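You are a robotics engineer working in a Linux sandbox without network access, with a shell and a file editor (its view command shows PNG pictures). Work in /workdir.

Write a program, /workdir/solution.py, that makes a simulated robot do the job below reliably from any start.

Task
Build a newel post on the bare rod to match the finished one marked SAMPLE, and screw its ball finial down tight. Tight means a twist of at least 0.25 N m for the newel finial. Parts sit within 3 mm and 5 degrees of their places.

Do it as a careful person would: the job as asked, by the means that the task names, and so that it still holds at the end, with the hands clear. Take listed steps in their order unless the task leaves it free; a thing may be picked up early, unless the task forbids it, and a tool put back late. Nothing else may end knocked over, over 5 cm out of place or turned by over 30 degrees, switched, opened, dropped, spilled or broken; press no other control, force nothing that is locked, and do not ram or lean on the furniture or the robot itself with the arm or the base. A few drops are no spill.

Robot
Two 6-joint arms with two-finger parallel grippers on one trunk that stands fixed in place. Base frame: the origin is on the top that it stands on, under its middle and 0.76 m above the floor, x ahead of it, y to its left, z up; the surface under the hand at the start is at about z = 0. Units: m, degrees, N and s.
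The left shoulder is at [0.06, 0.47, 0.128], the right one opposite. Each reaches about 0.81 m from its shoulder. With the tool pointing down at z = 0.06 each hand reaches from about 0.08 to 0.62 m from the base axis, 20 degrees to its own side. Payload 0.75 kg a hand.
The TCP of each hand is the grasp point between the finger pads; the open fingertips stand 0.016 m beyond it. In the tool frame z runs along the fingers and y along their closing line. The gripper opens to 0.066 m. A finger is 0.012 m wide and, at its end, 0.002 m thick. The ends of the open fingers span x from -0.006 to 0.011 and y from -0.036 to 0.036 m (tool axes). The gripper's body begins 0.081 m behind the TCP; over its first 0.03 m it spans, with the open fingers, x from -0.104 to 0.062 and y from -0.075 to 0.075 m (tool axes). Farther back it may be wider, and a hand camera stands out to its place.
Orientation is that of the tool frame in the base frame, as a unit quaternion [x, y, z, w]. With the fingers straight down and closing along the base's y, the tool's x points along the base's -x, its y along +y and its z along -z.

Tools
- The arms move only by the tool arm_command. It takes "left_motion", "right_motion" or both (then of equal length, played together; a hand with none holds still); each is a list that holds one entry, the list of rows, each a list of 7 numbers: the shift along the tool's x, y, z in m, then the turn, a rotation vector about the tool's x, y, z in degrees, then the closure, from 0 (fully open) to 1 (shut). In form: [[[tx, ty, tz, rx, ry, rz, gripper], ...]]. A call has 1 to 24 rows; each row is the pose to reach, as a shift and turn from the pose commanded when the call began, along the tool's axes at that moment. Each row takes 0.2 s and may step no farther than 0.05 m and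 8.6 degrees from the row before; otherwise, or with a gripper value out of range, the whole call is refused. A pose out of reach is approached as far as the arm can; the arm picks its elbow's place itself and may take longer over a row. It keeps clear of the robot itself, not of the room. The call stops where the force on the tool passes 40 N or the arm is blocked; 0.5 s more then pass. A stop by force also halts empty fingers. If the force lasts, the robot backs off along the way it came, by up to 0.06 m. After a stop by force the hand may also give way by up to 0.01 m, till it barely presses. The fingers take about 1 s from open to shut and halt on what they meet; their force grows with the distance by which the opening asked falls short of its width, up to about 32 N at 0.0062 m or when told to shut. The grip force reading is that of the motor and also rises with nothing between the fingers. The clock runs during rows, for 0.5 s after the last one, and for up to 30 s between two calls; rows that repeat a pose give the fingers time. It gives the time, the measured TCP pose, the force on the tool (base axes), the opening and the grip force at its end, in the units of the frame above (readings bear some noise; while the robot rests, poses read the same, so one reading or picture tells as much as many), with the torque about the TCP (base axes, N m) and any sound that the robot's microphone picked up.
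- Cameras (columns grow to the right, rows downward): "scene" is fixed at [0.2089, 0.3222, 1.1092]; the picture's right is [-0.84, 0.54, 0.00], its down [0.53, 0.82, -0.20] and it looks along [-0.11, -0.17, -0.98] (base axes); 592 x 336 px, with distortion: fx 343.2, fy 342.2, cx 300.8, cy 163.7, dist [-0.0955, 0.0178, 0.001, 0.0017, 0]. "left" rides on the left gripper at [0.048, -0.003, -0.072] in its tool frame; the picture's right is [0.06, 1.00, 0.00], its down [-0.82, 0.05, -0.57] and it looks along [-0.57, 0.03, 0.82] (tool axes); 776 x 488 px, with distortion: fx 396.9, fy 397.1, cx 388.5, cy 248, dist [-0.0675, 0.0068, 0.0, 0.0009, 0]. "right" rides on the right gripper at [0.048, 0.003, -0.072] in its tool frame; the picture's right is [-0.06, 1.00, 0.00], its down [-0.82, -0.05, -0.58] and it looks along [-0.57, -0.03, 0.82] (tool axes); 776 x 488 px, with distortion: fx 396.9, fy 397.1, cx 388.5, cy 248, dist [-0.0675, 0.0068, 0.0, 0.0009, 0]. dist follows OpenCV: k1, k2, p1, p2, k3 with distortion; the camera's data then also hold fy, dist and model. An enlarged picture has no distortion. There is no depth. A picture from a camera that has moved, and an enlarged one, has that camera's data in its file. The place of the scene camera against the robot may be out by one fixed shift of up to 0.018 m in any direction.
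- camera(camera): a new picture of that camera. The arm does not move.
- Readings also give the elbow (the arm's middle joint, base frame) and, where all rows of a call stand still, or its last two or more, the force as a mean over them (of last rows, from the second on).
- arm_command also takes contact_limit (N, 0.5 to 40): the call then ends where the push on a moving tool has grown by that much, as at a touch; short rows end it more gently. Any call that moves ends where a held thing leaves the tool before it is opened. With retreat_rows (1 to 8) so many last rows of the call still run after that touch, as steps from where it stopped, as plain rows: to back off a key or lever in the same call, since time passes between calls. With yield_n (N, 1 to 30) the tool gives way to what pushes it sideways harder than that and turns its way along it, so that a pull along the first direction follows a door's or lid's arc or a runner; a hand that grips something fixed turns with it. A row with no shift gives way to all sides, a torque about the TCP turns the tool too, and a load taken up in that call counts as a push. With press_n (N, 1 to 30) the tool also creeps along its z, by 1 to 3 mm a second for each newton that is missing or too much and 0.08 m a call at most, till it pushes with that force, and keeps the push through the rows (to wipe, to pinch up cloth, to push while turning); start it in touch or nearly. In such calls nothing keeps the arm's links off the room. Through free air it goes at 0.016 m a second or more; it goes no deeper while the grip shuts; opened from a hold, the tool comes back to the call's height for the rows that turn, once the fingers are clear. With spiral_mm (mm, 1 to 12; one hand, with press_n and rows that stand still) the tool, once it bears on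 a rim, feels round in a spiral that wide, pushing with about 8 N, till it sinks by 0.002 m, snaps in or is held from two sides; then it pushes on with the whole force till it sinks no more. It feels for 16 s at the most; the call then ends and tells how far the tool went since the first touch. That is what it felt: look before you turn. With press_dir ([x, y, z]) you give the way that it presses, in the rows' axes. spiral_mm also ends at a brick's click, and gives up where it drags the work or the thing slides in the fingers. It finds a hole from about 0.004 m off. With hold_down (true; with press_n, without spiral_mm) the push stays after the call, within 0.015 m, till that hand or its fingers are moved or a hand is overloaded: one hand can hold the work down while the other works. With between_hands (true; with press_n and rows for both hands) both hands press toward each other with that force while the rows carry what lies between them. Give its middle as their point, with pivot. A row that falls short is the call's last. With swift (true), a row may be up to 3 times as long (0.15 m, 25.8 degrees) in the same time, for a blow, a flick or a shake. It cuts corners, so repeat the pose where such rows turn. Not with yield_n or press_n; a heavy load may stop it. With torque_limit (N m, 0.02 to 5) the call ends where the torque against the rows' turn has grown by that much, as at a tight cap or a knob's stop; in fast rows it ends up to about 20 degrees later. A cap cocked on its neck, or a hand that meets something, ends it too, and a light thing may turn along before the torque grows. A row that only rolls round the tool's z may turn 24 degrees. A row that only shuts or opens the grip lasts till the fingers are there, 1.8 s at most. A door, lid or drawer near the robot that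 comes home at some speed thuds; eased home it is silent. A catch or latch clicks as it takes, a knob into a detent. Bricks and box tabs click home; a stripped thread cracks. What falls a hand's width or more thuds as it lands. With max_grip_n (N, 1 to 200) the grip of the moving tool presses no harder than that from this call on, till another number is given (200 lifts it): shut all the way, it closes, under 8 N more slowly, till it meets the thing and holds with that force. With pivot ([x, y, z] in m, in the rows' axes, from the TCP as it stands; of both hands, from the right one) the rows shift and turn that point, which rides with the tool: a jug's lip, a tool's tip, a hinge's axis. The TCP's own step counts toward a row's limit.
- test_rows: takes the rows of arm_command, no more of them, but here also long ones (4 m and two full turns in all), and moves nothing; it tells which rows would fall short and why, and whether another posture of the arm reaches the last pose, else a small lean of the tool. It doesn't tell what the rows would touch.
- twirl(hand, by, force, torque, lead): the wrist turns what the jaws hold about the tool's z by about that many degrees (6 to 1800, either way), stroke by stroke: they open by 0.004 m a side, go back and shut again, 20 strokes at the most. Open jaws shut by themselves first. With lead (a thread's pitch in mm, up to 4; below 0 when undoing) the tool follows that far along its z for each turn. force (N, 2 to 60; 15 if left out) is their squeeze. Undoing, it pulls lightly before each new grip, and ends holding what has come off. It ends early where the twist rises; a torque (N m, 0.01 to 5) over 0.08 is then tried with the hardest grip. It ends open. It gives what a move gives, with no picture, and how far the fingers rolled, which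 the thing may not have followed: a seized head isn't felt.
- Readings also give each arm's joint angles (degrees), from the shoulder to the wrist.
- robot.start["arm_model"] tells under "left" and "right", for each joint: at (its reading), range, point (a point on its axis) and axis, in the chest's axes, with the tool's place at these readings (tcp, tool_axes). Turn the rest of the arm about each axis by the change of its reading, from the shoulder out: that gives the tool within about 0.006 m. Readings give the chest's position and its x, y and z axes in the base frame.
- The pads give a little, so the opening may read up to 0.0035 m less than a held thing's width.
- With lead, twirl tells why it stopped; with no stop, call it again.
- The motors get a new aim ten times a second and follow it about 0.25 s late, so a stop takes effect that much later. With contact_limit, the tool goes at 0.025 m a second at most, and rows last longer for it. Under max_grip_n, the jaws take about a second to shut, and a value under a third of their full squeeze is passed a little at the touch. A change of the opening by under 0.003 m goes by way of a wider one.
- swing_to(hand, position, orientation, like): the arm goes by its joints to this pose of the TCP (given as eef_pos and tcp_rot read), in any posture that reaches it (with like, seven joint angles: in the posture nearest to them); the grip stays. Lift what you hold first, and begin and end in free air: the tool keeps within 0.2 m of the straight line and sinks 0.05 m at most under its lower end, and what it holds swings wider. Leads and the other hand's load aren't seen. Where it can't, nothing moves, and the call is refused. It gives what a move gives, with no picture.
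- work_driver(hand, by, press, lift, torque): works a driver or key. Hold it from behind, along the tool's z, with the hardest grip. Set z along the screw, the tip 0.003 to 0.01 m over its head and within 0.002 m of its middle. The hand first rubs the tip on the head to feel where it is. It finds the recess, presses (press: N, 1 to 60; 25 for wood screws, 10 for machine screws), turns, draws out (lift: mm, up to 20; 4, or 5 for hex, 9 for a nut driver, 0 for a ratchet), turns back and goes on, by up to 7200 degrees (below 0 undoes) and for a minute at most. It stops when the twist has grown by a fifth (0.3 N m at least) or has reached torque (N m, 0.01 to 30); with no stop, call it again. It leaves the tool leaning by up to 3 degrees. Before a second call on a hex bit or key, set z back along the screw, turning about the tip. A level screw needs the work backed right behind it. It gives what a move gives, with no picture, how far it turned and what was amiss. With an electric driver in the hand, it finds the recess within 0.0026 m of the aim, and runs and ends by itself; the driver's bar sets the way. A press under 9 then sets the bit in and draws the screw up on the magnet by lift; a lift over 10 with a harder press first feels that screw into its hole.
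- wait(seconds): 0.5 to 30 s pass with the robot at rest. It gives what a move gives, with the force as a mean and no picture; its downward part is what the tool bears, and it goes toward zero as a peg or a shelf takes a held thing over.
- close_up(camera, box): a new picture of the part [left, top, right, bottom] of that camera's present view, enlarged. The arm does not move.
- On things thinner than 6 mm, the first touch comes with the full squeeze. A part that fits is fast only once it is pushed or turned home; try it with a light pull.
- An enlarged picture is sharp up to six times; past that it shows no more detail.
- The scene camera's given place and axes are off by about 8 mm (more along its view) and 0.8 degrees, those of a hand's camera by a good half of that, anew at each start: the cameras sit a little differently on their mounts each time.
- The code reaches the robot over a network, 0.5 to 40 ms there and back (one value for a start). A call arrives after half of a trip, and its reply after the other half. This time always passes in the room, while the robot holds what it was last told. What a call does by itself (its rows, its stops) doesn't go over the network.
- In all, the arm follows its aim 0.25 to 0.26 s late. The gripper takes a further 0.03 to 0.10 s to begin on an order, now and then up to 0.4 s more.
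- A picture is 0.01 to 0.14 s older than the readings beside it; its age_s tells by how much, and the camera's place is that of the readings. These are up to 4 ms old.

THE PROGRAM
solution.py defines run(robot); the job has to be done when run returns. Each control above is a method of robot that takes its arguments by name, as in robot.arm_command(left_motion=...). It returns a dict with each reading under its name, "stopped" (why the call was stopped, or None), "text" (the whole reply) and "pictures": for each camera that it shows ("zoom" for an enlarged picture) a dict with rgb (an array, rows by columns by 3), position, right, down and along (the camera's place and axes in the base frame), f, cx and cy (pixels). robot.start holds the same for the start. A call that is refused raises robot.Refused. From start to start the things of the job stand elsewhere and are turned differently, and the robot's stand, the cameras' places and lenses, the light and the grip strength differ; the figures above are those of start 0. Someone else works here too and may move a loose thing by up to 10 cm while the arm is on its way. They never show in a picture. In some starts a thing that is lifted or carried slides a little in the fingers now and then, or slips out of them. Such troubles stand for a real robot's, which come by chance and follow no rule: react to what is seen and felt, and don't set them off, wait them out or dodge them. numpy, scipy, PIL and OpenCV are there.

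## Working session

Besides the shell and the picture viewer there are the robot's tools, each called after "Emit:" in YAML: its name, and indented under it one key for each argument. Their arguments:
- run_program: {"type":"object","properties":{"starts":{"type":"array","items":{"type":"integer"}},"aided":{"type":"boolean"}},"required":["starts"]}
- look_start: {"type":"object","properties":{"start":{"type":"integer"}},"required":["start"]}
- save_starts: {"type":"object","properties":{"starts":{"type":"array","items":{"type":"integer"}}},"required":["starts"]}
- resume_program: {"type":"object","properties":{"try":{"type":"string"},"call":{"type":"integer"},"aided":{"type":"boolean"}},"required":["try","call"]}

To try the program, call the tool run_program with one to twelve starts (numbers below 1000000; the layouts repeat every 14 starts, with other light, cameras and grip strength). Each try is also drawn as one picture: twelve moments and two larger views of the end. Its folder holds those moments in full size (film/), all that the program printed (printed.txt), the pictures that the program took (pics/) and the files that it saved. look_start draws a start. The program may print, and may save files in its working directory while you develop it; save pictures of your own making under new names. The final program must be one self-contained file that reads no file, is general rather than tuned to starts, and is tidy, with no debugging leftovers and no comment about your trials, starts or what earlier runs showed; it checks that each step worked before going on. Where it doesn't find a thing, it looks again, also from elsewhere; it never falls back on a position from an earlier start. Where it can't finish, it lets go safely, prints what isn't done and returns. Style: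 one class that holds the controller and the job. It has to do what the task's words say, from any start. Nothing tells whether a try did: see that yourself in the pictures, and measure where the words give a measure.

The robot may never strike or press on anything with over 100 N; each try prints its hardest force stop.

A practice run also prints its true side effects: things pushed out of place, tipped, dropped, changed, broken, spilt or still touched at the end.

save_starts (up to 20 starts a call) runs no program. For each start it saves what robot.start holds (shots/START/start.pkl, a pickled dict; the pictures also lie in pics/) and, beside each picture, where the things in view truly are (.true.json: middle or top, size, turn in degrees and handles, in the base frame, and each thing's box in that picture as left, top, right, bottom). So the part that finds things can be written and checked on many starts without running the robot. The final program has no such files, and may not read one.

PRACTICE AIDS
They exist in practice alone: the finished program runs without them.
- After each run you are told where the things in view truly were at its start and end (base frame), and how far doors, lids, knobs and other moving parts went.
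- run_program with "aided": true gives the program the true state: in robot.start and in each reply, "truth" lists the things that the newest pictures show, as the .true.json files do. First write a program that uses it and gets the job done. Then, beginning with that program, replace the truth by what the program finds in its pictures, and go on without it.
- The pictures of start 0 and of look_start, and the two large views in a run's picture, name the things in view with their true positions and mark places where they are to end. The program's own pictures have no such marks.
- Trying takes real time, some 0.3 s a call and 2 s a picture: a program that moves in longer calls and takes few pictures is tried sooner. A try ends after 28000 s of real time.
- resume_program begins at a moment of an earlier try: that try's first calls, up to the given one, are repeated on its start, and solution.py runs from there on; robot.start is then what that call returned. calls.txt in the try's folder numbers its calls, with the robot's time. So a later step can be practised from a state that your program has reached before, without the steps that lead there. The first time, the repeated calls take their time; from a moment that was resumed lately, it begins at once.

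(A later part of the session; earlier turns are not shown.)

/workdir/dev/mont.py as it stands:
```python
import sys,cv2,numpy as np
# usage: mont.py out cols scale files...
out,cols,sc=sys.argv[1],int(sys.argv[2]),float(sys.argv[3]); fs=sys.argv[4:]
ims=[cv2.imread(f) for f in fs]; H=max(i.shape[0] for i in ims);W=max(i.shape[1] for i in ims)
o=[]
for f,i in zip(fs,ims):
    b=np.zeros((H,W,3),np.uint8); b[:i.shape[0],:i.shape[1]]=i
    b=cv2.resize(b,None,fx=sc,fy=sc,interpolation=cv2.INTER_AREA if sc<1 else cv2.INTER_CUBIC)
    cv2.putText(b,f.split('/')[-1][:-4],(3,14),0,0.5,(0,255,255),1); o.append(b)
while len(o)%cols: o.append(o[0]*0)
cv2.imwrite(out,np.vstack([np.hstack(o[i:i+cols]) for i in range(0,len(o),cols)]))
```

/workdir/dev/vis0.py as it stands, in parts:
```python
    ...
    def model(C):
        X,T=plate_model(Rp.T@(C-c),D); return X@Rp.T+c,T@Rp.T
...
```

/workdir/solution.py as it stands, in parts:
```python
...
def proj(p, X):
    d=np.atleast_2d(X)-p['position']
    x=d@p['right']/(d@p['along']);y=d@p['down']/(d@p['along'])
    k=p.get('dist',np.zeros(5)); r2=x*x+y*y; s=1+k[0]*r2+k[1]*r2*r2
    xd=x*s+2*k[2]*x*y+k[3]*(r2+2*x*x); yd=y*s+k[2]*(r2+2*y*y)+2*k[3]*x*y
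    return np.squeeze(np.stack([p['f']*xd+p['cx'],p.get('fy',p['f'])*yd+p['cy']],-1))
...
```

```bash
cd /workdir
mkdir -p src; cat > src/a_head.py <<'EOF'
"""Build a newel post on the bare rod to match the sample, and screw its finial tight.

One hand carries the parts with its fingers leaning, so that its camera looks straight down
and the rod passes the gripper while a part is lowered to its seat. The hand that reaches
over the rod upright then turns the finial down. Lengths are in metres, angles in degrees.
"""
import itertools
from types import SimpleNamespace

import cv2
import numpy as np
from scipy.optimize import least_squares, linear_sum_assignment
from scipy.spatial.transform import Rotation

UP = np.array([0.0, 0.0, 1.0])

# The arm: link lengths, joint ranges, and how far a joint rests from its command.
ELBOW_OFFSET, UPPER_ARM, FOREARM, WRIST_TO_TCP = 0.06, 0.30, 0.30, 0.20
JOINT_LOW = np.array([-175.0, -104.0, 2.0, -175.0, -105.0, -175.0])
JOINT_HIGH = np.array([175.0, 70.0, 178.0, 175.0, 126.0, 175.0])
JOINT_PLAY = np.array([0.23, 1.10, 0.62, 0.25, 0.40, 0.35])
JOINT_SAG = np.array([0.0, -1.13, -0.45, 0.0, 0.0, 0.0])
FULL_OPENING = 0.066
PAD_X = 0.0025

# Outline of a fingertip in tool axes (y from the inner face), as the hand camera sees it.
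FINGER_OUTLINE = np.array([[0.0147, 0.0050, -0.010], [0.0077, 0.0002, 0.016],
                           [-0.0027, 0.0002, 0.016], [-0.0096, 0.0019, -0.006]])

# The foot plate with its rod, and the board that the parts wait on.
PLATE_HALF, PLATE_TOP, BOLT_OFFSET, BOLT_RADIUS = 0.07, 0.008, 0.055, 0.005
ROD_RADIUS, ROD_TIP_RADIUS, ROD_TOP = 0.005, 0.0045, 0.237
BOARD_TOP = 0.015
BORE_RIM = 0.0075
THREAD_PITCH_MM, TIGHT_TORQUE = 1.5, 0.25


def turned_part(outline, circles, grip, brass=False):
    """A part of revolution: outline and crisp circles as (radius, height), and where to hold it."""
    outline = np.array(outline, float)
    return SimpleNamespace(outline=outline, circles=circles, grip=grip, brass=brass,
                           radius=outline[:, 0].max(), height=outline[-1, 1])


def arc(radius, half_height, middle, low, high):
    """Outline of a rounded body between two heights."""
    z = np.linspace(low, high, 17)
    return list(zip(radius * np.sqrt(np.maximum(1 - ((z - middle) / half_height) ** 2, 0)), z))


FINIAL = "finial"
PARTS = {
    "foot cover": turned_part(
        [(0.030, 0.0005), (0.030, 0.0115), (0.0262, 0.013), (0.0262, 0.0165), (0.0225, 0.018),
         (0.0225, 0.022)], [(BORE_RIM, 0.022), (0.0222, 0.022), (0.026, 0.017)], 0.009),
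    "tube": turned_part(
        [(0.019, 0.0), (0.019, 0.055)], [(BORE_RIM, 0.055), (0.019, 0.055)], 0.035),
    "collar": turned_part(
        [(0.0255, 0.0005), (0.0255, 0.0115), (0.022, 0.013), (0.022, 0.016)],
        [(BORE_RIM, 0.016), (0.0215, 0.016)], 0.009, brass=True),
    "urn": turned_part(
        [(0.0175, 0.0), (0.0175, 0.006), (0.0145, 0.011), (0.027, 0.028), (0.029, 0.034),
         (0.029, 0.040), (0.027, 0.046), (0.018, 0.052), (0.018, 0.060)],
        [(BORE_RIM, 0.060), (0.018, 0.060)], 0.037),
    "bead": turned_part(
        arc(0.0263, 0.0268, 0.023, 0.0, 0.046), [(BORE_RIM, 0.046)], 0.023, brass=True),
    "neck ring": turned_part(
        [(0.022, 0.0005), (0.022, 0.0115), (0.0185, 0.013), (0.0185, 0.016)],
        [(BORE_RIM, 0.016), (0.018, 0.016)], 0.009),
    FINIAL: turned_part(
        [(0.015, 0.0), (0.015, 0.007), (0.010, 0.011)] + arc(0.0232, 0.0232, 0.0358, 0.015, 0.059),
        [], 0.0358),
}


# ---------------------------------------------------------------- geometry

def turn(axis, degrees):
    return Rotation.from_euler(axis, degrees, degrees=True).as_matrix()


def from_rotvec(degrees):
    return Rotation.from_rotvec(degrees, degrees=True).as_matrix()


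def to_rotvec(matrix):
    return Rotation.from_matrix(matrix).as_rotvec(degrees=True)


def unit(vector):
    return vector / (np.linalg.norm(vector, axis=-1, keepdims=True) + 1e-12)


def heading(azimuth):
    return np.array([np.cos(np.radians(azimuth)), np.sin(np.radians(azimuth)), 0.0])


def bearing(vector):
    return np.degrees(np.arctan2(vector[1], vector[0]))


def leaning_tool(azimuth, lean):
    """Tool axes with level jaws, the fingers leaning toward the azimuth and the camera on top."""
    return turn("z", azimuth) @ turn("y", 180 - lean) @ turn("z", 180)


def forward_kinematics(arm, q):
    axes = turn("z", arm.sense * q[0]) @ turn("y", q[1])
    point = arm.shoulder + axes @ [ELBOW_OFFSET, 0, UPPER_ARM]
    axes = axes @ turn("y", q[2])
    point = point + FOREARM * axes[:, 2]
    axes = axes @ turn("ZYZ", [arm.sense * q[3], q[4], arm.sense * q[5]])
    return point + WRIST_TO_TCP * axes[:, 2], axes


def inverse_kinematics(arm, point, axes, margin=0.0):
    """Joint angles with the wrist bent forward, or None where the pose is out of reach."""
    wrist = point - WRIST_TO_TCP * axes[:, 2] - arm.shoulder
    reach, upper = np.linalg.norm(wrist), np.hypot(ELBOW_OFFSET, UPPER_ARM)
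    if reach > upper + FOREARM - 0.001 - 0.002 * margin:
        return None
    crook = np.degrees(np.arctan2(ELBOW_OFFSET, UPPER_ARM))
    at_shoulder = np.degrees(np.arccos((upper**2 + reach**2 - FOREARM**2) / (2 * upper * reach)))
    at_elbow = np.degrees(np.arccos((upper**2 + FOREARM**2 - reach**2) / (2 * upper * FOREARM)))
    waist = bearing(wrist)
    shoulder = np.degrees(np.arctan2(np.hypot(*wrist[:2]), wrist[2])) - at_shoulder - crook
    elbow = 180 - at_elbow + crook
    rest = (turn("z", waist) @ turn("y", shoulder + elbow)).T @ axes
    q = np.array([arm.sense * waist, shoulder, elbow, arm.sense * bearing(rest[:, 2]),
                  np.degrees(np.arccos(np.clip(rest[2, 2], -1, 1))),
                  arm.sense * bearing([-rest[2, 0], rest[2, 1]])])
    return q if np.all(q > JOINT_LOW + margin) and np.all(q < JOINT_HIGH - margin) else None


def box_points(x, y, z, counts):
    grids = [np.linspace(*span, count) for span, count in zip((x, y, z), counts)]
    return np.stack(np.meshgrid(*grids), -1).reshape(-1, 3)


def finger_points(opening):
    """Points over both fingers, in tool axes."""
    points = [(x, side * (opening / 2 + y), 0.016 - 0.068 * t)
              for t in np.linspace(0, 1, 9) for side in (-1, 1)
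              for x in (-0.003 - 0.023 * t, PAD_X, 0.008 + 0.020 * t)
              for y in (0.004 * t, 0.003 + 0.010 * t + 0.014 * t * t)]
    roots = [box_points((-0.022, 0.022), (side * opening / 2, side * (opening / 2 + 0.028)),
                        (-0.081, -0.05), (3, 3, 3)) for side in (-1, 1)]
    return np.vstack([points] + roots)


HAND_BODY = np.vstack([
    box_points((-0.032, 0.024), (-0.075, 0.075), (-0.111, -0.081), (4, 11, 2)),
    box_points((-0.035, 0.024), (-0.035, 0.035), (-0.23, -0.11), (3, 4, 7)),
    box_points((0.044, 0.062), (-0.012, 0.012), (-0.090, -0.070), (2, 3, 2)),
    [(x, y, z) for y in (-0.023, 0.0, 0.023)
     for x, z in ((-0.103, -0.094), (-0.113, -0.116), (-0.084, -0.103), (-0.064, -0.112))]])


def gap_to_posts(points, posts):
    """Least distance from the points to upright cylinders given as (x, y, radius, top)."""
    posts = np.asarray(posts, float)
    sideways = np.linalg.norm(points[:, None, :2] - posts[:, :2], axis=2) - posts[:, 2]
    above = points[:, 2:] - posts[:, 3]
    outside = np.hypot(np.maximum(sideways, 0), np.maximum(above, 0))
    return (outside + np.minimum(np.maximum(sideways, above), 0)).min()


EOF
cat > src/b_vision.py <<'EOF'
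# ---------------------------------------------------------------- vision

def make_view(picture, position=None, axes=None):
    """A picture with its lens and the camera's pose; `blind` marks what the robot itself hides."""
    if axes is None:
        position = np.array(picture["position"], float)
        axes = np.stack([picture["right"], picture["down"], picture["along"]], 1)
        axes = Rotation.from_matrix(axes).as_matrix()
    rgb = np.asarray(picture["rgb"], np.float32)
    rgb = rgb * (140 / max(np.percentile(rgb, 70), 20))
    smooth = cv2.GaussianBlur(rgb, (0, 0), 0.9)
    return SimpleNamespace(
        rgb=rgb, position=position, axes=axes, blind=np.zeros(rgb.shape[:2], np.uint8),
        focal=np.array([picture["f"], picture.get("fy", picture["f"])]),
        centre=np.array([picture["cx"], picture["cy"]]),
        dist=np.array(picture.get("dist", np.zeros(5)), float),
        gradient=[cv2.Sobel(smooth, -1, *order, ksize=3) / 8 for order in ((1, 0), (0, 1))])


def project(view, points):
    local = (points - view.position) @ view.axes
    flat = np.clip(local[..., :2] / np.maximum(local[..., 2:], 1e-4), -1.6, 1.6)
    x, y = flat[..., 0], flat[..., 1]
    k1, k2, p1, p2 = view.dist[:4]
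    r2 = x * x + y * y
    scale = 1 + k1 * r2 + k2 * r2 * r2
    bent = np.stack([x * scale + 2 * p1 * x * y + p2 * (r2 + 2 * x * x),
                     y * scale + p1 * (r2 + 2 * y * y) + 2 * p2 * x * y], -1)
    return bent * view.focal + view.centre


def sample(image, pixels, outside=0):
    """The image's values at an array of pixel positions."""
    flat = pixels.reshape(-1, 2).astype(np.float32)
    padded = np.vstack([flat, np.zeros((-len(flat) % 1024, 2), np.float32)]).reshape(-1, 1024, 2)
    values = cv2.remap(image, padded, None, cv2.INTER_LINEAR, borderValue=[outside] * 4)
    return values.reshape(-1, *image.shape[2:])[:len(flat)].reshape(*pixels.shape[:-1], *image.shape[2:])


def is_visible(view, pixels):
    return sample(view.blind, pixels, outside=1) == 0


def brassiness(rgb):
    """1 for the deep yellow of brass, 0 for steel and wood."""
    red, green, blue = np.moveaxis(rgb, -1, 0)
    return np.clip(((np.minimum(red, 1.3 * green) - blue) / (red + green + blue + 30) - 0.21) / 0.06, 0, 1)


def rectify(view, points, blur):
    """Resample the view on a grid of points: its colours, its edge directions and what is seen.

    An edge direction is a complex number at twice the angle of the edge's normal, so that
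    it doesn't matter which side of the edge is the brighter.
    """
    pixels = project(view, points)
    rgb = sample(view.rgb, pixels)
    seen = cv2.erode(is_visible(view, pixels).astype(np.uint8), np.ones((2 * int(blur + 1.5) + 1,) * 2))
    smooth = cv2.GaussianBlur(rgb, (0, 0), blur)
    slope = (cv2.Sobel(smooth, -1, 1, 0, ksize=3) + 1j * cv2.Sobel(smooth, -1, 0, 1, ksize=3)) / 8
    doubled = (slope * slope).sum(2)
    field = seen * doubled / (np.abs(doubled) + 40 / blur**2)
    return rgb, np.dstack([field.real, field.imag]).astype(np.float32), seen


def level_grid(centre, half, step, height):
    ticks = np.arange(-half, half + step / 2, step)
    x, y = np.meshgrid(centre[0] + ticks, centre[1] + ticks)
    return np.dstack([x, y, np.full_like(x, height)])


def circle_edges(centre, radius, count):
    """Points and tangents of a level circle."""
    angle = (np.arange(count) + 0.5) * 2 * np.pi / count
    out = np.stack([np.cos(angle), np.sin(angle), 0 * angle], 1)
    return np.hstack([np.asarray(centre) + radius * out, np.cross(UP, out)])


def line_edges(start, end, count):
    start, end = np.asarray(start, float), np.asarray(end, float)
    points = start + (np.arange(count)[:, None] + 0.5) / count * (end - start)
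    return np.hstack([points, np.tile(unit(end - start), (count, 1))])


def plate_edges():
    corners = np.array([[1, 1], [-1, 1], [-1, -1], [1, -1], [1, 1]])
    sides = [line_edges([*a, PLATE_TOP], [*b, PLATE_TOP], 20)
             for a, b in zip(PLATE_HALF * corners, PLATE_HALF * corners[1:])]
    bolts = [circle_edges([*c, PLATE_TOP], BOLT_RADIUS, 16) for c in BOLT_OFFSET * corners[:4]]
    return np.vstack(sides + bolts)


def rod_edges(camera, bare_from):
    """The flanks and the tip of the rod, as seen from a camera placed in the plate's axes."""
    distance = np.hypot(*camera[:2])
    spread = np.degrees(np.arccos(min(ROD_RADIUS / distance, 1)))
    feet = [ROD_RADIUS * heading(bearing(camera) + side * spread) for side in (-1, 1)]
    count = int(6 + 120 * (ROD_TOP - bare_from))
    flanks = [line_edges(foot + (bare_from + 0.003) * UP, foot + (ROD_TOP - 0.001) * UP, count)
              for foot in feet]
    return np.vstack(flanks + [circle_edges(ROD_TOP * UP, ROD_TIP_RADIUS, 24)])


def part_edges(part, camera, count=48):
    """The silhouette and the circles of a part that a camera above it sees, in the part's axes."""
    radius, height = part.outline.T
    ring = circle_edges(np.zeros(3), 1.0, count)
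    out = ring[:, :3]
    widest = np.argmax((radius - (out @ camera)[:, None]) / (camera[2] - height), axis=1)
    edges = [np.hstack([out * radius[widest, None] + UP * height[widest, None], ring[:, 3:]])]
    for circle_radius, circle_height in part.circles:
        circle = circle_edges(circle_height * UP, circle_radius, count)
        higher = height > circle_height + 1e-4
        share = (height[higher] - circle_height) / (camera[2] - circle_height)
        sight = circle[:, None, :2] + share[:, None] * (camera[:2] - circle[:, None, :2])
        free = np.all(np.linalg.norm(sight, axis=2) > radius[higher] + 0.0005, axis=1)
        apart = np.linalg.norm(circle[:, :3] - edges[0][:, :3], axis=1) > 0.001
        edges.append(circle[free & apart])
    return np.vstack(edges)


def finger_edges(opening):
    outlines = [FINGER_OUTLINE * [1, side, 1] + [0, side * opening / 2, 0] for side in (-1, 1)]
    return np.vstack([line_edges(a, b, 14) for outline in outlines for a, b in zip(outline, outline[1:])])


def placed(edges, position, axes):
    return np.hstack([edges[:, :3] @ axes.T + position, edges[:, 3:] @ axes.T])


def edge_pixels(view, edges):
    """Where the edges lie in the picture, and their normals there."""
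    pixels = project(view, edges[:, :3])
    along = unit(project(view, edges[:, :3] + 1e-4 * edges[:, 3:]) - pixels)
    return pixels, along[:, ::-1] * [1, -1]


def match_edges(view, pixels, normals, reach):
    """The offset along each normal to the best edge within reach, and whether there is one."""
    offsets = np.arange(-reach, reach + 0.01, 0.25)
    probes = pixels[:, None] + offsets[:, None] * normals[:, None]
    dx, dy = (sample(gradient, probes) for gradient in view.gradient)
    nx, ny = normals[:, None, :1], normals[:, None, 1:]
    across = np.linalg.norm(dx * nx + dy * ny, axis=2)
    aligned = across > 1.5 * np.linalg.norm(dy * nx - dx * ny, axis=2)
    peak = np.zeros_like(aligned)
    peak[:, 1:-1] = (across[:, 1:-1] >= across[:, :-2]) & (across[:, 1:-1] > across[:, 2:])
    worth = peak * aligned * (across > 3) * np.sqrt(np.minimum(across, 30)) * np.exp(-(offsets / reach) ** 2)
    return offsets[worth.argmax(1)], worth.max(1) > 0


def fit_pose(view, model, position, axes, position_doubt, angle_doubt, reaches=(6, 4, 3, 2, 2), pivot=None):
    """Move a model until its edges lie on the picture's. The doubts say how far it may go.

    The model is a function of the camera's place in the model's axes. The result's `support`
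    is the share of the visible edges that the picture confirms.
    """
    pivot = np.zeros(3) if pivot is None else pivot
    doubt = np.r_[np.broadcast_to(position_doubt, 3), np.broadcast_to(angle_doubt, 3)]

    def pose(x):
        moved = from_rotvec(x[3:] * doubt[3:]) @ axes
        return position + x[:3] * doubt[:3] + (axes - moved) @ pivot, moved

    def misfit(x):
        origin, moved = pose(x)
        error = ((project(view, points @ moved.T + origin) - targets) * normals).sum(1)
        soft = np.sign(error) * np.sqrt(np.log1p((error / scale) ** 2)) * scale
        return np.r_[soft / 1.2, x]

    x = np.zeros(6)
    for reach in reaches:
        origin, moved = pose(x)
        edges = model((view.position - origin) @ moved)
        pixels, normals = edge_pixels(view, placed(edges, origin, moved))
        visible = is_visible(view, pixels)
        offsets, found = match_edges(view, pixels, normals, reach)
        found &= visible
        points, normals, scale = edges[found, :3], normals[found], reach / 3
        targets = pixels[found] + offsets[found, None] * normals
        x = least_squares(misfit, x, diff_step=None, max_nfev=12).x
    origin, moved = pose(x)
    confirmed = found & (np.abs(offsets) < 1.3)
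    return SimpleNamespace(position=origin, axes=moved, confirmed=confirmed, visible=visible,
                           support=confirmed.sum() / max(visible.sum(), 0.4 * len(visible)))


def best_shift(view, edges, shifts, blur=1.5):
    """Of these shifts of the edges, the one that suits the picture best, with its score."""
    smooth = cv2.GaussianBlur(view.rgb, (0, 0), blur)
    slope = (cv2.Sobel(smooth, -1, 1, 0, ksize=3) + 1j * cv2.Sobel(smooth, -1, 0, 1, ksize=3)) / 8
    doubled = (slope * slope).sum(2)
    field = (view.blind == 0) * doubled / (np.abs(doubled) + 40 / blur**2)
    _, normals = edge_pixels(view, edges)
    wanted = (normals[:, 0] + 1j * normals[:, 1]) ** 2
    found = sample(np.dstack([field.real, field.imag]).astype(np.float32),
                   project(view, edges[:, :3] + shifts[:, None]))
    scores = (found[..., 0] * wanted.real + found[..., 1] * wanted.imag).mean(1)
    return shifts[scores.argmax()], scores.max()


def search_plate(view, centre, half):
    """The most plate-like place within `half` of the centre: (score, position, yaw)."""
    step, size = 0.002, 56
    grid = level_grid(centre, half + size * step, step, PLATE_TOP)
    _, field, _ = rectify(view, grid, 1.2)
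    best = (0.0, np.array([*centre[:2], 0.0]), 0.0)
    for yaw, scale in itertools.product(range(0, 90, 3), (0.96, 1.0, 1.04)):
        edges = placed(plate_edges(), np.zeros(3), turn("z", yaw))
        cells = np.round(edges[:, :2] * scale / step).astype(int) + size
        wanted = -(edges[:, 3] + 1j * edges[:, 4]) ** 2
        template = np.zeros((2 * size + 1, 2 * size + 1, 2), np.float32)
        np.add.at(template, (cells[:, 1], cells[:, 0]), np.stack([wanted.real, wanted.imag], 1))
        scores = cv2.matchTemplate(field, template, cv2.TM_CCORR) / len(edges)
        row, column = np.unravel_index(scores.argmax(), scores.shape)
        if scores[row, column] > best[0]:
            best = (scores[row, column], grid[row + size, column + size] * [1, 1, 0], yaw)
    return best


def part_scores(view, names, centre, half, floor, step=0.0015):
    """For each part, a map of how well it would explain the view, standing at each grid point.

    Also gives the grid and, for each part, the share of its edges that the view can show.
    """
    grid = level_grid(centre, half, step, floor)
    fine, level = step / 1.5, floor + 0.025
    photo_grid = level_grid(centre, half + 0.07, fine, level)
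    rgb, field, seen = rectify(view, photo_grid, 1.0)
    layers = np.dstack([field, seen, brassiness(cv2.GaussianBlur(rgb, (0, 0), 1.5)) * seen]).astype(np.float32)
    camera, drop = view.position[:2], view.position[2] - floor
    away = (grid[..., :2] - camera).astype(np.float32)

    def layers_at(out, radius, height):
        spot = (away + np.multiply.outer(radius, out)) * np.asarray((view.position[2] - level) / (drop - height))[..., None]
        cells = (spot + camera - photo_grid[0, 0, :2]) / fine
        return cv2.remap(layers, cells.astype(np.float32), None, cv2.INTER_LINEAR)

    scores, shares = {}, {}
    for name in names:
        part = PARTS[name]
        radius, height = part.outline.T
        circles = part.circles[:2]
        total, colour = 0, 0
        for out in circle_edges(np.zeros(3), 1.0, 28)[:, :2]:
            reach = np.linspace(-1, 1, 401)
            table = np.argmax((reach[:, None] + radius) / (drop - height), axis=1)
            widest = table[np.clip((away @ out + 1) * 200 + 0.5, 0, 400).astype(int)]
            found = layers_at(out, radius[widest], height[widest]) * (2 if len(circles) > 1 else 1.5)
            found = found + sum(layers_at(out, *circle) for circle in circles)
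            wanted = (out[0] + 1j * out[1]) ** 2
            total = total + np.dstack([found[..., 0] * wanted.real + found[..., 1] * wanted.imag, found[..., 2]])
            colour = colour + layers_at(out, 0.85 * radius[widest], height[widest])[..., 2:]
        total = total / (28 * (len(circles) + (2 if len(circles) > 1 else 1.5)))
        brass = colour[..., 1] / np.maximum(colour[..., 0], 1)
        mismatch = np.clip(1 - brass / 0.4 if part.brass else (brass - 0.2) / 0.4, 0, 1)
        scores[name] = total[..., 0] - 0.4 * mismatch * total[..., 1]
        shares[name] = total[..., 1]
    return grid, scores, shares


EOF
cat > dev/t_vis.py <<'EOF'
import sys,json,glob,pickle,time
exec(open('/workdir/src/a_head.py').read()+open('/workdir/src/b_vision.py').read())
np.set_printoptions(precision=2,suppress=True,linewidth=170)
def load(png):
    p=json.load(open(png[:-4]+'.json')); p['rgb']=cv2.imread(png)[:,:,::-1].copy(); return p
def truth(s): return {t['name'][6:]:t for t in json.load(open(f'/workdir/shots/{s%14}/pics/000_scene.true.json'))['things'] if 'newel' in t['name']}
def draw(im,view,edges,fit=None,S=1):
    u=project(view,edges[:,:3])
    for i,a in enumerate(u):
        c=(0,255,0) if fit is None or len(fit.confirmed)!=len(u) or fit.confirmed[i] else ((0,0,255) if fit.visible[i] else (255,0,0))
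        cv2.circle(im,(int((a[0]+.5)*S),int((a[1]+.5)*S)),1,c,-1)
if __name__=='__main__':
  T=truth(4)
  for f in ('runs/003_start4/pics/003_zoom.png','runs/005_start4/pics/023_left.png'):
    v=make_view(load(f)); t=time.time()
    g,sc,sh=part_scores(v,PARTS,(0.09,0.21),0.17,BOARD_TOP); print(time.time()-t)
    for n in PARTS:
        k=np.unravel_index(sc[n].argmax(),sc[n].shape); off=g[k][:2]-T[n]['centre'][:2]
        loc=[sc[n][np.linalg.norm(g[...,:2]-T[m]['centre'][:2],axis=2)<.03].max() for m in PARTS]
        print('%10s'%n,off*1000,'%.2f %.2f'%(sc[n][k],sh[n][k]),np.array(loc))
  for f in ('runs/003_start4/pics/001_zoom.png','runs/003_start4/pics/002_zoom.png','runs/006_start7/pics/003_left.png'):
    v=make_view(load(f)); t=time.time(); print(search_plate(v,(0.14,-.28 if '001' in f else 0),0.12),time.time()-t)
EOF
python3 dev/t_vis.py
```

```text
1.7906057834625244
foot cover [-1.  -4.5] 0.76 1.00 [0.76 0.41 0.58 0.53 0.28 0.39 0.25]
      tube [-1. -2.] 0.90 1.00 [0.76 0.9  0.74 0.76 0.35 0.59 0.4 ]
    collar [-1. -3.] 0.65 1.00 [ 0.32  0.01  0.65  0.12  0.58  0.18 -0.09]
       urn [-1.5 -2. ] 0.83 1.00 [0.73 0.57 0.67 0.83 0.28 0.44 0.24]
      bead [-1.5 -2. ] 0.90 1.00 [ 0.34  0.26  0.43  0.24  0.9   0.18 -0.04]
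 neck ring [ -3.5 118.5] 0.85 1.00 [0.63 0.66 0.85 0.68 0.2  0.77 0.36]
    finial [-153.   145.5] 0.78 1.00 [0.73 0.45 0.78 0.59 0.29 0.49 0.6 ]
1.3724486827850342
foot cover [-4. -9.] 0.71 1.00 [0.71 0.48 0.24 0.67 0.2  0.45 0.18]
      tube [ 14. -89.] 0.79 1.00 [0.52 0.63 0.2  0.79 0.14 0.63 0.19]
    collar [ 51.5 -57. ] 0.55 1.00 [ 0.05  0.15  0.08  0.32  0.55  0.31 -0.18]
       urn [ 1.5 -5. ] 0.84 1.00 [0.59 0.49 0.17 0.84 0.23 0.45 0.17]
      bead [ 0. -2.] 0.80 1.00 [ 0.25  0.2   0.03  0.19  0.8   0.16 -0.22]
 neck ring [-5. -3.] 0.81 1.00 [0.52 0.46 0.22 0.72 0.17 0.81 0.24]
    finial [-12.  78.] 0.72 1.00 [0.58 0.42 0.34 0.72 0.23 0.61 0.24]
(np.float32(0.72088814), array([ 0.11, -0.34,  0.  ]), 84) 0.3485679626464844
(np.float32(0.87947017), array([ 0.13, -0.04,  0.  ]), 3) 0.3629264831542969
(np.float32(0.7698675), array([ 0.14, -0.03,  0.  ]), 87) 0.37469029426574707
```

```bash
cd /workdir; cat > src/c_ctrl.py <<'EOF'
# ---------------------------------------------------------------- the controller and the job

class JobError(Exception):
    """A step that can't be finished."""


class NewelBuilder:
    """Drives the robot and builds the post."""

    def __init__(self, robot):
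        self.robot = robot
        self.readings = robot.start
        self.arms = [self.describe_arm(hand) for hand in ("left", "right")]
        self.plate = None           # position and yaw of the plate with the bare rod
        self.sample = None          # position of the sample
        self.loose = {}             # where each part that is still to be fitted stands
        self.stack = []             # the parts on the rod, from the bottom up

    def describe_arm(self, hand):
        model, picture = self.robot.start["arm_model"][hand], self.robot.start["pictures"][hand]
        tcp, tool = np.array(self.readings[hand + "_eef_pos"]), np.array(model["tool_axes"]).T
        camera = make_view(picture)
        return SimpleNamespace(
            hand=hand, sense=np.sign(model["axis"][0][2]), closure=0.0,
            shoulder=np.add(self.readings["chest position"], model["point"][1]),
            command=(tcp, tool), sag=JOINT_SAG.copy(), trend=np.zeros(6), offsets=np.zeros(6),
            mount=tool.T @ (camera.position - tcp), mount_axes=tool.T @ camera.axes,
            mount_twist=np.zeros(3), sightings=[], plate=None)

    # ------------------------------------------------------------ moving

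    def call(self, control, **arguments):
        reply = getattr(self.robot, control)(**arguments)
        if "left_eef_pos" in reply:
            self.readings = reply
        return reply

    def reading(self, arm, name):
        return np.array(self.readings[f"{arm.hand}_{name}"], float)

    def joints(self, arm):
        """The joint readings, made finer with the TCP reading."""
        coarse = np.delete(self.reading(arm, "joint angles"), 2)
        fine = inverse_kinematics(arm, self.reading(arm, "eef_pos"), forward_kinematics(arm, coarse)[1])
        return fine if fine is not None and np.abs(fine - coarse).max() < 2 else coarse

    def pose(self, arm):
        """Where the TCP truly is, as far as the calibration knows."""
        return forward_kinematics(arm, self.joints(arm) + arm.offsets)

    def reaches(self, arm, point, axes, margin=3.0):
        return inverse_kinematics(arm, point, axes, margin) is not None

    def aim(self, arm, q, point, axes):
        """The joint readings of a pose, and the command that gets there from q against friction."""
        goal = inverse_kinematics(arm, point, axes)
        if goal is None:
            raise JobError(f"the {arm.hand} arm can't reach {np.round(point, 3)}")
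        goal = goal - arm.offsets
        arm.trend = np.where(np.abs(goal - q) > 0.03, np.sign(goal - q), arm.trend)
        return goal, goal + arm.sag + arm.trend * JOINT_PLAY

    def learn_sag(self, arm, before):
        """Update how far the joints rest from their command, from the move just made."""
        q = self.joints(arm)
        commanded = inverse_kinematics(arm, *arm.command)
        if commanded is not None and np.abs(commanded - q).max() < 12:
            lag = commanded - q
            sliding = (q - before) * arm.trend > 0.06
            arm.sag = np.where(sliding, lag - arm.trend * JOINT_PLAY,
                               np.clip(arm.sag, lag - JOINT_PLAY, lag + JOINT_PLAY))

    def send(self, arm, poses, **options):
        """Command a run of poses as rows, and keep track of the pose commanded last."""
        reply, rows, last = None, [], arm.command
        for point, axes in poses:
            spin = to_rotvec(last[1].T @ axes)
            count = int(max(np.linalg.norm(point - last[0]) / 0.048, np.linalg.norm(spin) / 8.3)) + 1
            rows += [(last[0] + (point - last[0]) * i / count, last[1] @ from_rotvec(spin * i / count))
                     for i in range(1, count + 1)]
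            last = point, axes
        for first in range(0, len(rows), 20):
            origin, frame = arm.command
            motion = [[*map(float, frame.T @ (point - origin)), *map(float, to_rotvec(frame.T @ axes)),
                       arm.closure] for point, axes in rows[first:first + 20]]
            reply = self.call("arm_command", **{arm.hand + "_motion": [motion]}, **options)
            arm.command = rows[first:first + 20][-1]
            if reply["stopped"]:
                self.forget_command(arm)
                break
        return reply

    def forget_command(self, arm):
        """After a stop, or a move that the robot steered itself, the command is where the arm is."""
        arm.command = forward_kinematics(arm, self.joints(arm) + JOINT_SAG)
        arm.sag = JOINT_SAG.copy()

    def follow(self, arm, path, free=True, **options):
        """Take the true TCP through these poses. In free air the arm's sag is learnt on the way."""
        q = before = self.joints(arm)
        commands = []
        for point, axes in path:
            before = q
            q, command = self.aim(arm, q, point, axes)
            commands.append(forward_kinematics(arm, command))
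        start = self.joints(arm)
        reply = self.send(arm, commands, **options)
        if free and not reply["stopped"]:
            self.learn_sag(arm, start if len(path) < 3 else before - 2 * (q - before))
        return reply

    def line(self, start, end, step=0.025, angle=6.0):
        """Poses on the straight way between two poses."""
        spin = to_rotvec(start[1].T @ end[1])
        count = int(max(np.linalg.norm(end[0] - start[0]) / step, np.linalg.norm(spin) / angle)) + 1
        return [(start[0] + (end[0] - start[0]) * t, start[1] @ from_rotvec(spin * t))
                for t in np.arange(1, count + 1) / count]

    def move(self, arm, point, axes=None, step=0.025, **options):
        here = self.pose(arm)
        return self.follow(arm, self.line(here, (point, here[1] if axes is None else axes), step), **options)

    def settle(self, arm, point, axes, tolerance=0.0007, step=0.01):
        """Move to a pose in free air and correct until the readings agree with it."""
        for _ in range(4):
            self.move(arm, point, axes, step)
            reached = self.pose(arm)
            if (np.linalg.norm(reached[0] - point) < tolerance
                    and np.linalg.norm(to_rotvec(reached[1].T @ axes)) < 0.8):
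                break

    def swing(self, arm, point, axes):
        """Go by the joints to a pose in free air."""
        before = self.joints(arm)
        _, command = self.aim(arm, before, point, axes)
        command = np.clip(command, JOINT_LOW + 0.5, JOINT_HIGH - 0.5)
        position, frame = forward_kinematics(arm, command)
        reply = self.call("swing_to", hand=arm.hand, position=position.tolist(),
                          orientation=Rotation.from_matrix(frame).as_quat().tolist(),
                          like=np.insert(command, 2, 0).tolist())
        arm.command, arm.sag = (position, frame), JOINT_SAG.copy()
        if reply["stopped"]:
            self.forget_command(arm)
            raise JobError(f"the {arm.hand} arm was stopped on its way: {reply['stopped']}")

    def set_jaws(self, arm, opening, force=200):
        """Open or shut the jaws where the hand is, and give the opening that they come to."""
        arm.closure = float(np.clip(1 - opening / FULL_OPENING, 0, 1))
        self.send(arm, [arm.command] * 4, max_grip_n=force)
        return float(self.reading(arm, "gripper_width"))

    # ------------------------------------------------------------ seeing

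    def camera_pose(self, arm, q, offsets, twist):
        tcp, tool = forward_kinematics(arm, q + offsets)
        tips = np.array([PAD_X, 0, 0.016])
        mount = tips + from_rotvec(twist) @ (arm.mount - tips)
        return tcp + tool @ mount, tool @ from_rotvec(twist) @ arm.mount_axes

    def look(self, arm):
        """A picture from the hand's camera, at its calibrated pose and with the fingers masked."""
        picture = self.call("camera", camera=arm.hand)["pictures"][arm.hand]
        q = self.joints(arm)
        view = make_view(picture, *self.camera_pose(arm, q, arm.offsets, arm.mount_twist))
        view.q, view.tool = q, self.pose(arm)
        opening = float(self.reading(arm, "gripper_width"))
        for side in (-1, 1):
            outline = FINGER_OUTLINE * [1, side, 1] + [0, side * opening / 2, 0]
            a, b, c, d = project(view, outline @ view.tool[1].T + view.tool[0])
            corners = np.array([b + 900 * unit(a - b), b, c, c + 900 * unit(d - c)])
            cv2.fillPoly(view.blind, [corners.round().astype(np.int32)], 1)
        view.blind = cv2.dilate(view.blind, np.ones((9, 9), np.uint8))
        return view

    def calibrate_mount(self, arm):
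        """Find where the camera sits on the hand from the open fingertips in its picture."""
        picture = self.call("camera", camera=arm.hand)["pictures"][arm.hand]
        view = make_view(picture, arm.mount, arm.mount_axes)
        edges = finger_edges(float(self.reading(arm, "gripper_width")))
        shifts = box_points((-0.014, 0.014), (-0.014, 0.014), (-0.012, 0.012), (41, 41, 13)) @ view.axes.T
        shift, _ = best_shift(view, edges, shifts)
        fit = fit_pose(view, lambda camera: edges, shift, np.eye(3), 0.003, 0.01, reaches=(4, 3, 2))
        if fit.support > 0.6:
            arm.mount = arm.mount - fit.position
        return fit.support > 0.6

    def stack_top(self):
        return PLATE_TOP + sum(PARTS[name].height for name in self.stack)

    def post_edges(self, camera):
        """The plate and the bare length of the rod."""
        return np.vstack([plate_edges(), rod_edges(camera, min(self.stack_top(), ROD_TOP - 0.005))])

    def sight_plate(self, arm, view, centre, half):
        """Find the plate and its rod in a view, and calibrate the arm by it. Says whether it did."""
        score, position, yaw = search_plate(view, centre, half)
        if score < 0.3:
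            return False
        fit = fit_pose(view, lambda camera: plate_edges(), position, turn("z", yaw), 0.03, 5, (8, 6, 4, 3))
        fit = fit_pose(view, self.post_edges, fit.position, fit.axes, 0.01, 2, (8, 6, 4, 3, 2, 2))
        on_rod = slice(len(plate_edges()), None)
        if fit.support < 0.6 or fit.confirmed[on_rod].mean() < 0.4:
            return False
        arm.plate = arm.plate or SimpleNamespace(position=position, yaw=yaw)
        square = turn("z", 90 * np.round((arm.plate.yaw - bearing(fit.axes[:, 0])) / 90))
        axes = fit.axes @ square
        arm.sightings.append((view.q, axes.T @ (view.position - fit.position), axes.T @ view.axes))
        self.calibrate_joints(arm)
        return True

    def calibrate_joints(self, arm):
        """Fit the joints' offsets and the plate's place to all the arm's sightings of the plate."""
        def misfit(x):
            plate, flat = np.array([x[9], x[10], 0]) / 1000, turn("z", x[11])
            errors = [x[:3] / 0.7, x[3:6] / 3, x[6:9] / 0.4]
            for q, position, axes in arm.sightings:
                expected = self.camera_pose(arm, q, x[:6], x[6:9])
                errors += [(plate + flat @ position - expected[0]) / 0.0015,
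                           to_rotvec(flat @ axes @ expected[1].T) / 0.3]
            return np.concatenate(errors)

        guess = np.r_[arm.offsets, arm.mount_twist, 1000 * arm.plate.position[:2], arm.plate.yaw]
        x = least_squares(misfit, guess).x
        arm.offsets, arm.mount_twist = x[:6], x[6:9]
        arm.plate = SimpleNamespace(position=np.array([x[9], x[10], 0]) / 1000, yaw=x[11])

    def scene_view(self, centre, half):
        """An enlarged view from the scene camera of the bench around a point."""
        whole = make_view(self.robot.start["pictures"]["scene"])
        rim = project(whole, circle_edges(centre, half, 16)[:, :3])
        size = np.array(whole.blind.shape[::-1])
        low, high = np.clip(rim.min(0), 0, size - 40), np.clip(rim.max(0), 40, size)
        reply = self.call("close_up", camera="scene", box=[int(v) for v in (*low, *high)])
        return make_view(reply["pictures"]["zoom"])

EOF
cat > src/z_tail.py <<'EOF'

def run(robot):
    NewelBuilder(robot).run()
EOF
cat > dev/devbase.py <<'EOF'

import pickle, time
np.set_printoptions(precision=1,suppress=True,linewidth=200)
class Dev(NewelBuilder):
    def __init__(s,robot):
        s.n=0; s.lf=open('dev.log','w'); s.tr={}; s.nv=0
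        super().__init__(robot); s.upd(robot.start)
    def upd(s,r):
        for t in r.get('truth') or []:
            if t['name'].startswith('newel'): s.tr[t['name'][6:]]=t
    def log(s,*a): print(s.n,*a,file=s.lf,flush=True)
    def call(s,control,**k):
        r=super().call(control,**k); s.n+=1; s.upd(r); s.last=r
        if 'left_eef_pos' in r:
            h=k.get('hand') or ('right' if 'right_motion' in k else 'left')
            a=s.arms[h=='right']; p,R=s.pose(a)
            extra=[l for l in r['text'].split('\n') if not l.startswith(('t:','left_','right_','chest','left joints','right joints'))]
            s.log(control,h[0],'t',r['t'],'p',p*1000,'az %.0f lean %.1f'%(bearing(np.cross(UP,R[:,1])),np.degrees(np.arccos(-R[2,2]))),'F',r[h+'_contact_force'],'w %.1f'%(1000*r[h+'_gripper_width']),r[h+'_finger_force'],{x:y for x,y in k.items() if x not in ('left_motion','right_motion','position','orientation','like','hand')} or '',' | '.join(extra))
        return r
    def keep(s,v,tag,**more):
        d={k:x for k,x in vars(v).items() if k not in ('gradient','rgb')}; d.update(more)
        d['png']=cv2.imencode('.png',np.clip(v.rgb*0.6,0,255).astype(np.uint8))[1]; d['truth']=dict(s.tr)
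        pickle.dump(d,open('view_%03d_%s.pkl'%(s.n,tag),'wb')); return v
    def look(s,arm):
        import inspect
        return s.keep(super().look(arm),inspect.stack()[1].function)
    def scene_view(s,c,h): return s.keep(super().scene_view(c,h),'scene',centre_=c)
    def show(s,*names):
        s.call('camera',camera='scene')
        s.log('TRUTH',*[(n,s.tr[n]['centre'],s.tr[n]['tilt'],s.tr[n]['yaw']) for n in names if n in s.tr])
EOF
cat > mk.sh <<'EOF'
#!/bin/bash
cd /workdir
if [ -n "$1" ]; then cat src/[a-y]*.py dev/devbase.py $1 > solution.py; else cat src/*.py > solution.py; fi
python3 -m py_compile solution.py
EOF
chmod +x mk.sh
cat > dev/e5.py <<'EOF'
def run(robot):
    d=Dev(robot); L,R=d.arms
    c=np.array([*d.tr['foot plate']['centre'][:2],0])
    for y in (-0.27,0,0.27): d.scene_view(np.array([0.14,y,0.02]),0.2)
    def hover(a,spot,z,az,lean,back):
        T=leaning_tool(az,lean); return np.array([*(spot-back*heading(az))[:2],z]),T
    for k,(az,lean,back,z) in enumerate(((-105,40,.06,.33),(-150,45,.05,.29),(-125,25,.04,.28))):
        d.swing(L,*hover(L,c,z,az,lean,back))
        if k==0: m=L.mount; d.log('mount',d.calibrate_mount(L),(L.mount-m)*1000)
        d.log('plate',d.sight_plate(L,d.look(L),c,0.07),L.offsets,L.mount_twist,L.plate and (L.plate.position-c)*1000)
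    B=np.array([0.09,0.21,0])
    for az,lean,back,z in ((-180,45,.07,.27),(-100,45,.07,.27),(-140,45,.0,.33)):
        d.swing(L,*hover(L,B,z,az,lean,back)); d.look(L)
    for k,(az,lean,back,z) in enumerate(((110,40,.06,.34),(160,40,.05,.32),(135,20,.04,.32))):
        d.swing(R,*hover(R,c,z,az,lean,back))
        if k==0: m=R.mount; d.log('mount',d.calibrate_mount(R),(R.mount-m)*1000)
        d.log('plate',d.sight_plate(R,d.look(R),c,0.07),R.offsets,R.mount_twist,R.plate and (R.plate.position-c)*1000)
    d.move(R,np.array([0.3,-0.15,0.32]))
    d.swing(R,np.array([0.33,-0.3,0.2]),turn('z',180)@turn('y',180-45)); d.look(R)
EOF
./mk.sh dev/e5.py
```

```text
(no output)
```

Emit:
run_program:
  starts: [5,7]
  aided: true

```text
start 5: the program ran to its end; ended at 25 s after 26 calls; force stops 0; side effects: none; picture: runs/008_start5/film.png
truly, at the start (base frame, m): newel foot plate middle [0.156, -0.011, 0.118], turned -90.0 degrees; newel foot cover middle [0.09, 0.125, 0.026], turned -90.0 degrees; newel tube middle [0.16, 0.285, 0.043], turned -90.0 degrees; newel collar middle [0.03, 0.285, 0.023], turned -90.0 degrees; newel urn middle [0.16, 0.2, 0.045], turned -90.0 degrees; newel bead middle [0.078, 0.22, 0.038], turned -90.0 degrees; newel neck ring middle [0.015, 0.165, 0.023], turned -90.0 degrees; newel finial middle [0.17, 0.115, 0.045], turned -90.0 degrees; gear wheel middle [0.512, -0.521, 0.04], turned -90.0 degrees; cement flake middle [0.394, -0.38, 0.002], turned 29.0 degrees; cement flake middle [0.458, -0.39, 0.002], turned 71.0 degrees; cement flake middle [0.448, -0.354, 0.002], turned 48.0 degrees; cement flake middle [0.482, -0.376, 0.002], turned -57.0 degrees; wire end middle [0.461, -0.314, 0.001], turned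 -47.0 degrees; cement flake middle [0.426, -0.3, 0.002], turned 13.0 degrees; rusty plate middle [0.296, -0.332, 0.002], turned -90.0 degrees
truly, at the end (base frame, m): newel foot plate middle [0.156, -0.011, 0.118], turned -90.0 degrees; newel foot cover middle [0.09, 0.125, 0.026], turned -90.0 degrees; newel tube middle [0.16, 0.285, 0.043], turned -90.0 degrees; newel collar middle [0.03, 0.285, 0.023], turned -90.0 degrees; newel urn middle [0.16, 0.2, 0.045], turned -90.0 degrees; newel bead middle [0.078, 0.22, 0.038], turned -90.0 degrees; newel neck ring middle [0.015, 0.165, 0.023], turned -90.0 degrees; newel finial middle [0.17, 0.115, 0.045], turned -90.0 degrees; rusty plate middle [0.296, -0.332, 0.002], turned -90.0 degrees; scrap plate middle [0.296, -0.242, 0.002], turned -90.0 degrees; stone chip middle [0.433, -0.227, 0.004], turned -67.0 degrees; angle iron middle [0.299, -0.159, 0.018], turned 171.0 degrees; finished sample post middle [0.121, -0.332, 0.143], turned -89.0 degrees; stone chip middle [0.463, -0.204, 0.005], turned 9.0 degrees; stone chip middle [0.426, -0.159, 0.004], turned -76.0 degrees; stone chip middle [0.349, -0.123, 0.005], turned -80.0 degrees

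start 7: the program ran to its end; ended at 25 s after 26 calls; force stops 0; side effects: none; picture: runs/008_start7/film.png
truly, at the start (base frame, m): newel foot plate middle [0.156, -0.025, 0.118], turned -99.0 degrees; newel foot cover middle [0.098, 0.123, 0.026], turned -89.0 degrees; newel tube middle [0.164, 0.285, 0.043], turned -89.0 degrees; newel collar middle [0.034, 0.282, 0.023], turned -89.0 degrees; newel urn middle [0.166, 0.2, 0.045], turned -89.0 degrees; newel bead middle [0.084, 0.218, 0.038], turned -89.0 degrees; newel neck ring middle [0.022, 0.161, 0.023], turned -89.0 degrees; newel finial middle [0.179, 0.115, 0.045], turned -89.0 degrees; gear wheel middle [0.512, -0.521, 0.04], turned -90.0 degrees; cement flake middle [0.394, -0.38, 0.002], turned 29.0 degrees; cement flake middle [0.458, -0.39, 0.002], turned 71.0 degrees; cement flake middle [0.448, -0.354, 0.002], turned 48.0 degrees; cement flake middle [0.482, -0.376, 0.002], turned -57.0 degrees; wire end middle [0.461, -0.314, 0.001], turned -47.0 degrees; cement flake middle [0.426, -0.3, 0.002], turned 13.0 degrees; rusty plate middle [0.296, -0.332, 0.002], turned -90.0 degrees
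truly, at the end (base frame, m): newel foot plate middle [0.156, -0.025, 0.118], turned -99.0 degrees; newel foot cover middle [0.098, 0.123, 0.026], turned -89.0 degrees; newel tube middle [0.164, 0.285, 0.043], turned -89.0 degrees; newel collar middle [0.034, 0.282, 0.023], turned -89.0 degrees; newel urn middle [0.166, 0.2, 0.045], turned -89.0 degrees; newel bead middle [0.084, 0.218, 0.038], turned -89.0 degrees; newel neck ring middle [0.022, 0.161, 0.023], turned -89.0 degrees; newel finial middle [0.179, 0.115, 0.045], turned -89.0 degrees; rusty plate middle [0.296, -0.332, 0.002], turned -90.0 degrees; scrap plate middle [0.296, -0.242, 0.002], turned -90.0 degrees; finished sample post middle [0.121, -0.316, 0.143], turned -87.0 degrees; angle iron middle [0.299, -0.159, 0.018], turned 171.0 degrees; stone chip middle [0.433, -0.227, 0.004], turned -67.0 degrees; stone chip middle [0.463, -0.204, 0.005], turned 9.0 degrees; stone chip middle [0.426, -0.159, 0.004], turned -76.0 degrees; stone chip middle [0.31, -0.12, 0.008], turned -59.0 degrees
```

```bash
cd /workdir; cat runs/008_start5/dev.log | cut -c1-200; grep -E "mount|plate" runs/008_start7/dev.log;  python3 dev/mont.py v.png 3 0.66 $(ls runs/008_start5/pics/*.png | grep -v 000_ | sed -n '1,3p;5p;8,10p;12p;15p')
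```

```text
4 swing_to l t 2.4 p [172.   45.8 331. ] az -105 lean 40.3 F [-3.2, 7.0, -3.2] w 66.1 0.1  
5 mount True [-7.9 -6.   1.1]
6 plate True [-0.   0.   0.  -1.5  1.2 -0.2] [ 0. -0.  0.] [2.1 1.2 0. ]
7 swing_to l t 4.7 p [200.8  14.2 287.9] az -150 lean 44.6 F [-10.0, 13.8, -7.7] w 66.1 0.1  
8 plate True [-0.   0.2 -0.1 -0.4  2.  -2.4] [-0.  -0.1  0. ] [-4.7  1.5  0. ]
9 swing_to l t 6.4 p [178.6  22.1 280.2] az -125 lean 25.1 F [7.1, -15.2, 9.1] w 66.1 0.0  
10 plate True [ 0.   0.2 -0.1 -0.3  2.  -2.6] [-0.1 -0.1  0. ] [-5.1  1.5  0. ]
11 swing_to l t 8.6 p [159.8 211.1 272.3] az 180 lean 44.5 F [6.4, -8.2, 2.5] w 66.1 0.1  
13 swing_to l t 10.4 p [ 99.3 281.6 274.3] az -100 lean 45.7 F [2.9, -2.9, 7.7] w 66.1 0.0  
15 swing_to l t 11.8 p [ 89.5 211.1 330.9] az -140 lean 44.7 F [-4.1, 5.5, -8.6] w 66.1 0.0  
17 swing_to r t 14.2 p [176.6 -68.1 344.3] az 110 lean 40.4 F [3.1, 2.3, -3.2] w 65.9 0.0  
18 mount True [-7.9 -6.6  5.5]
19 plate True [ 0.   0.   0.  -1.1  2.   0.6] [ 0.  -0.1  0. ] [-2.6 -5.8  0. ]
20 swing_to r t 16.7 p [204.5 -28.5 319.5] az 160 lean 40.0 F [-12.0, -14.9, -11.7] w 65.9 0.0  
21 plate True [ 0.   0.3 -0.2 -1.6  1.6  1.4] [0.1 0.  0. ] [ 0.5 -3.5  0. ]
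22 swing_to r t 18.4 p [184.3 -38.5 318.3] az 135 lean 19.9 F [8.3, 16.1, 9.8] w 65.9 0.1  
23 plate True [ 0.   0.4 -0.1 -1.5  1.4  1.2] [ 0.1 -0.2  0. ] [ 0.7 -2.9  0. ]
24 arm_command r t 20.9 p [ 299.  -149.5  321.6] az 135 lean 20.1 F [-10.0, -8.5, -9.7] w 65.9 0.1  
25 swing_to r t 24.7 p [ 329.7 -302.3  197.6] az -0 lean 45.3 F [-0.6, 1.0, 2.9] w 65.9 0.1  
5 mount True [ 0.6  4.5 -4.7]
6 plate True [-0.  -0.2 -0.1 -3.  -1.5 -2.3] [ 0. -0.  0.] [13.7  1.5  0. ]
8 plate True [ 0.  -0.5  0.1 -3.  -1.9 -2.2] [ 0.1 -0.4  0. ] [15.7  2.2  0. ]
10 plate True [ 0.  -0.4  0.2 -2.8 -1.7 -2.9] [-0.3 -0.3  0.1] [13.3  2.4  0. ]
18 mount True [-2.1  0.7  2.6]
19 plate True [ 0.  -0.1 -0.1  0.8 -2.2 -0.9] [-0.  0. -0.] [7.  2.8 0. ]
21 plate True [-0.   0.  -0.2  1.4 -1.3 -2.2] [ 0.   0.2 -0. ] [1.4 1.5 0. ]
23 plate True [ 0.   0.  -0.2  1.4 -1.3 -2.1] [-0.1  0.1 -0. ] [1.6 1.9 0. ]
```

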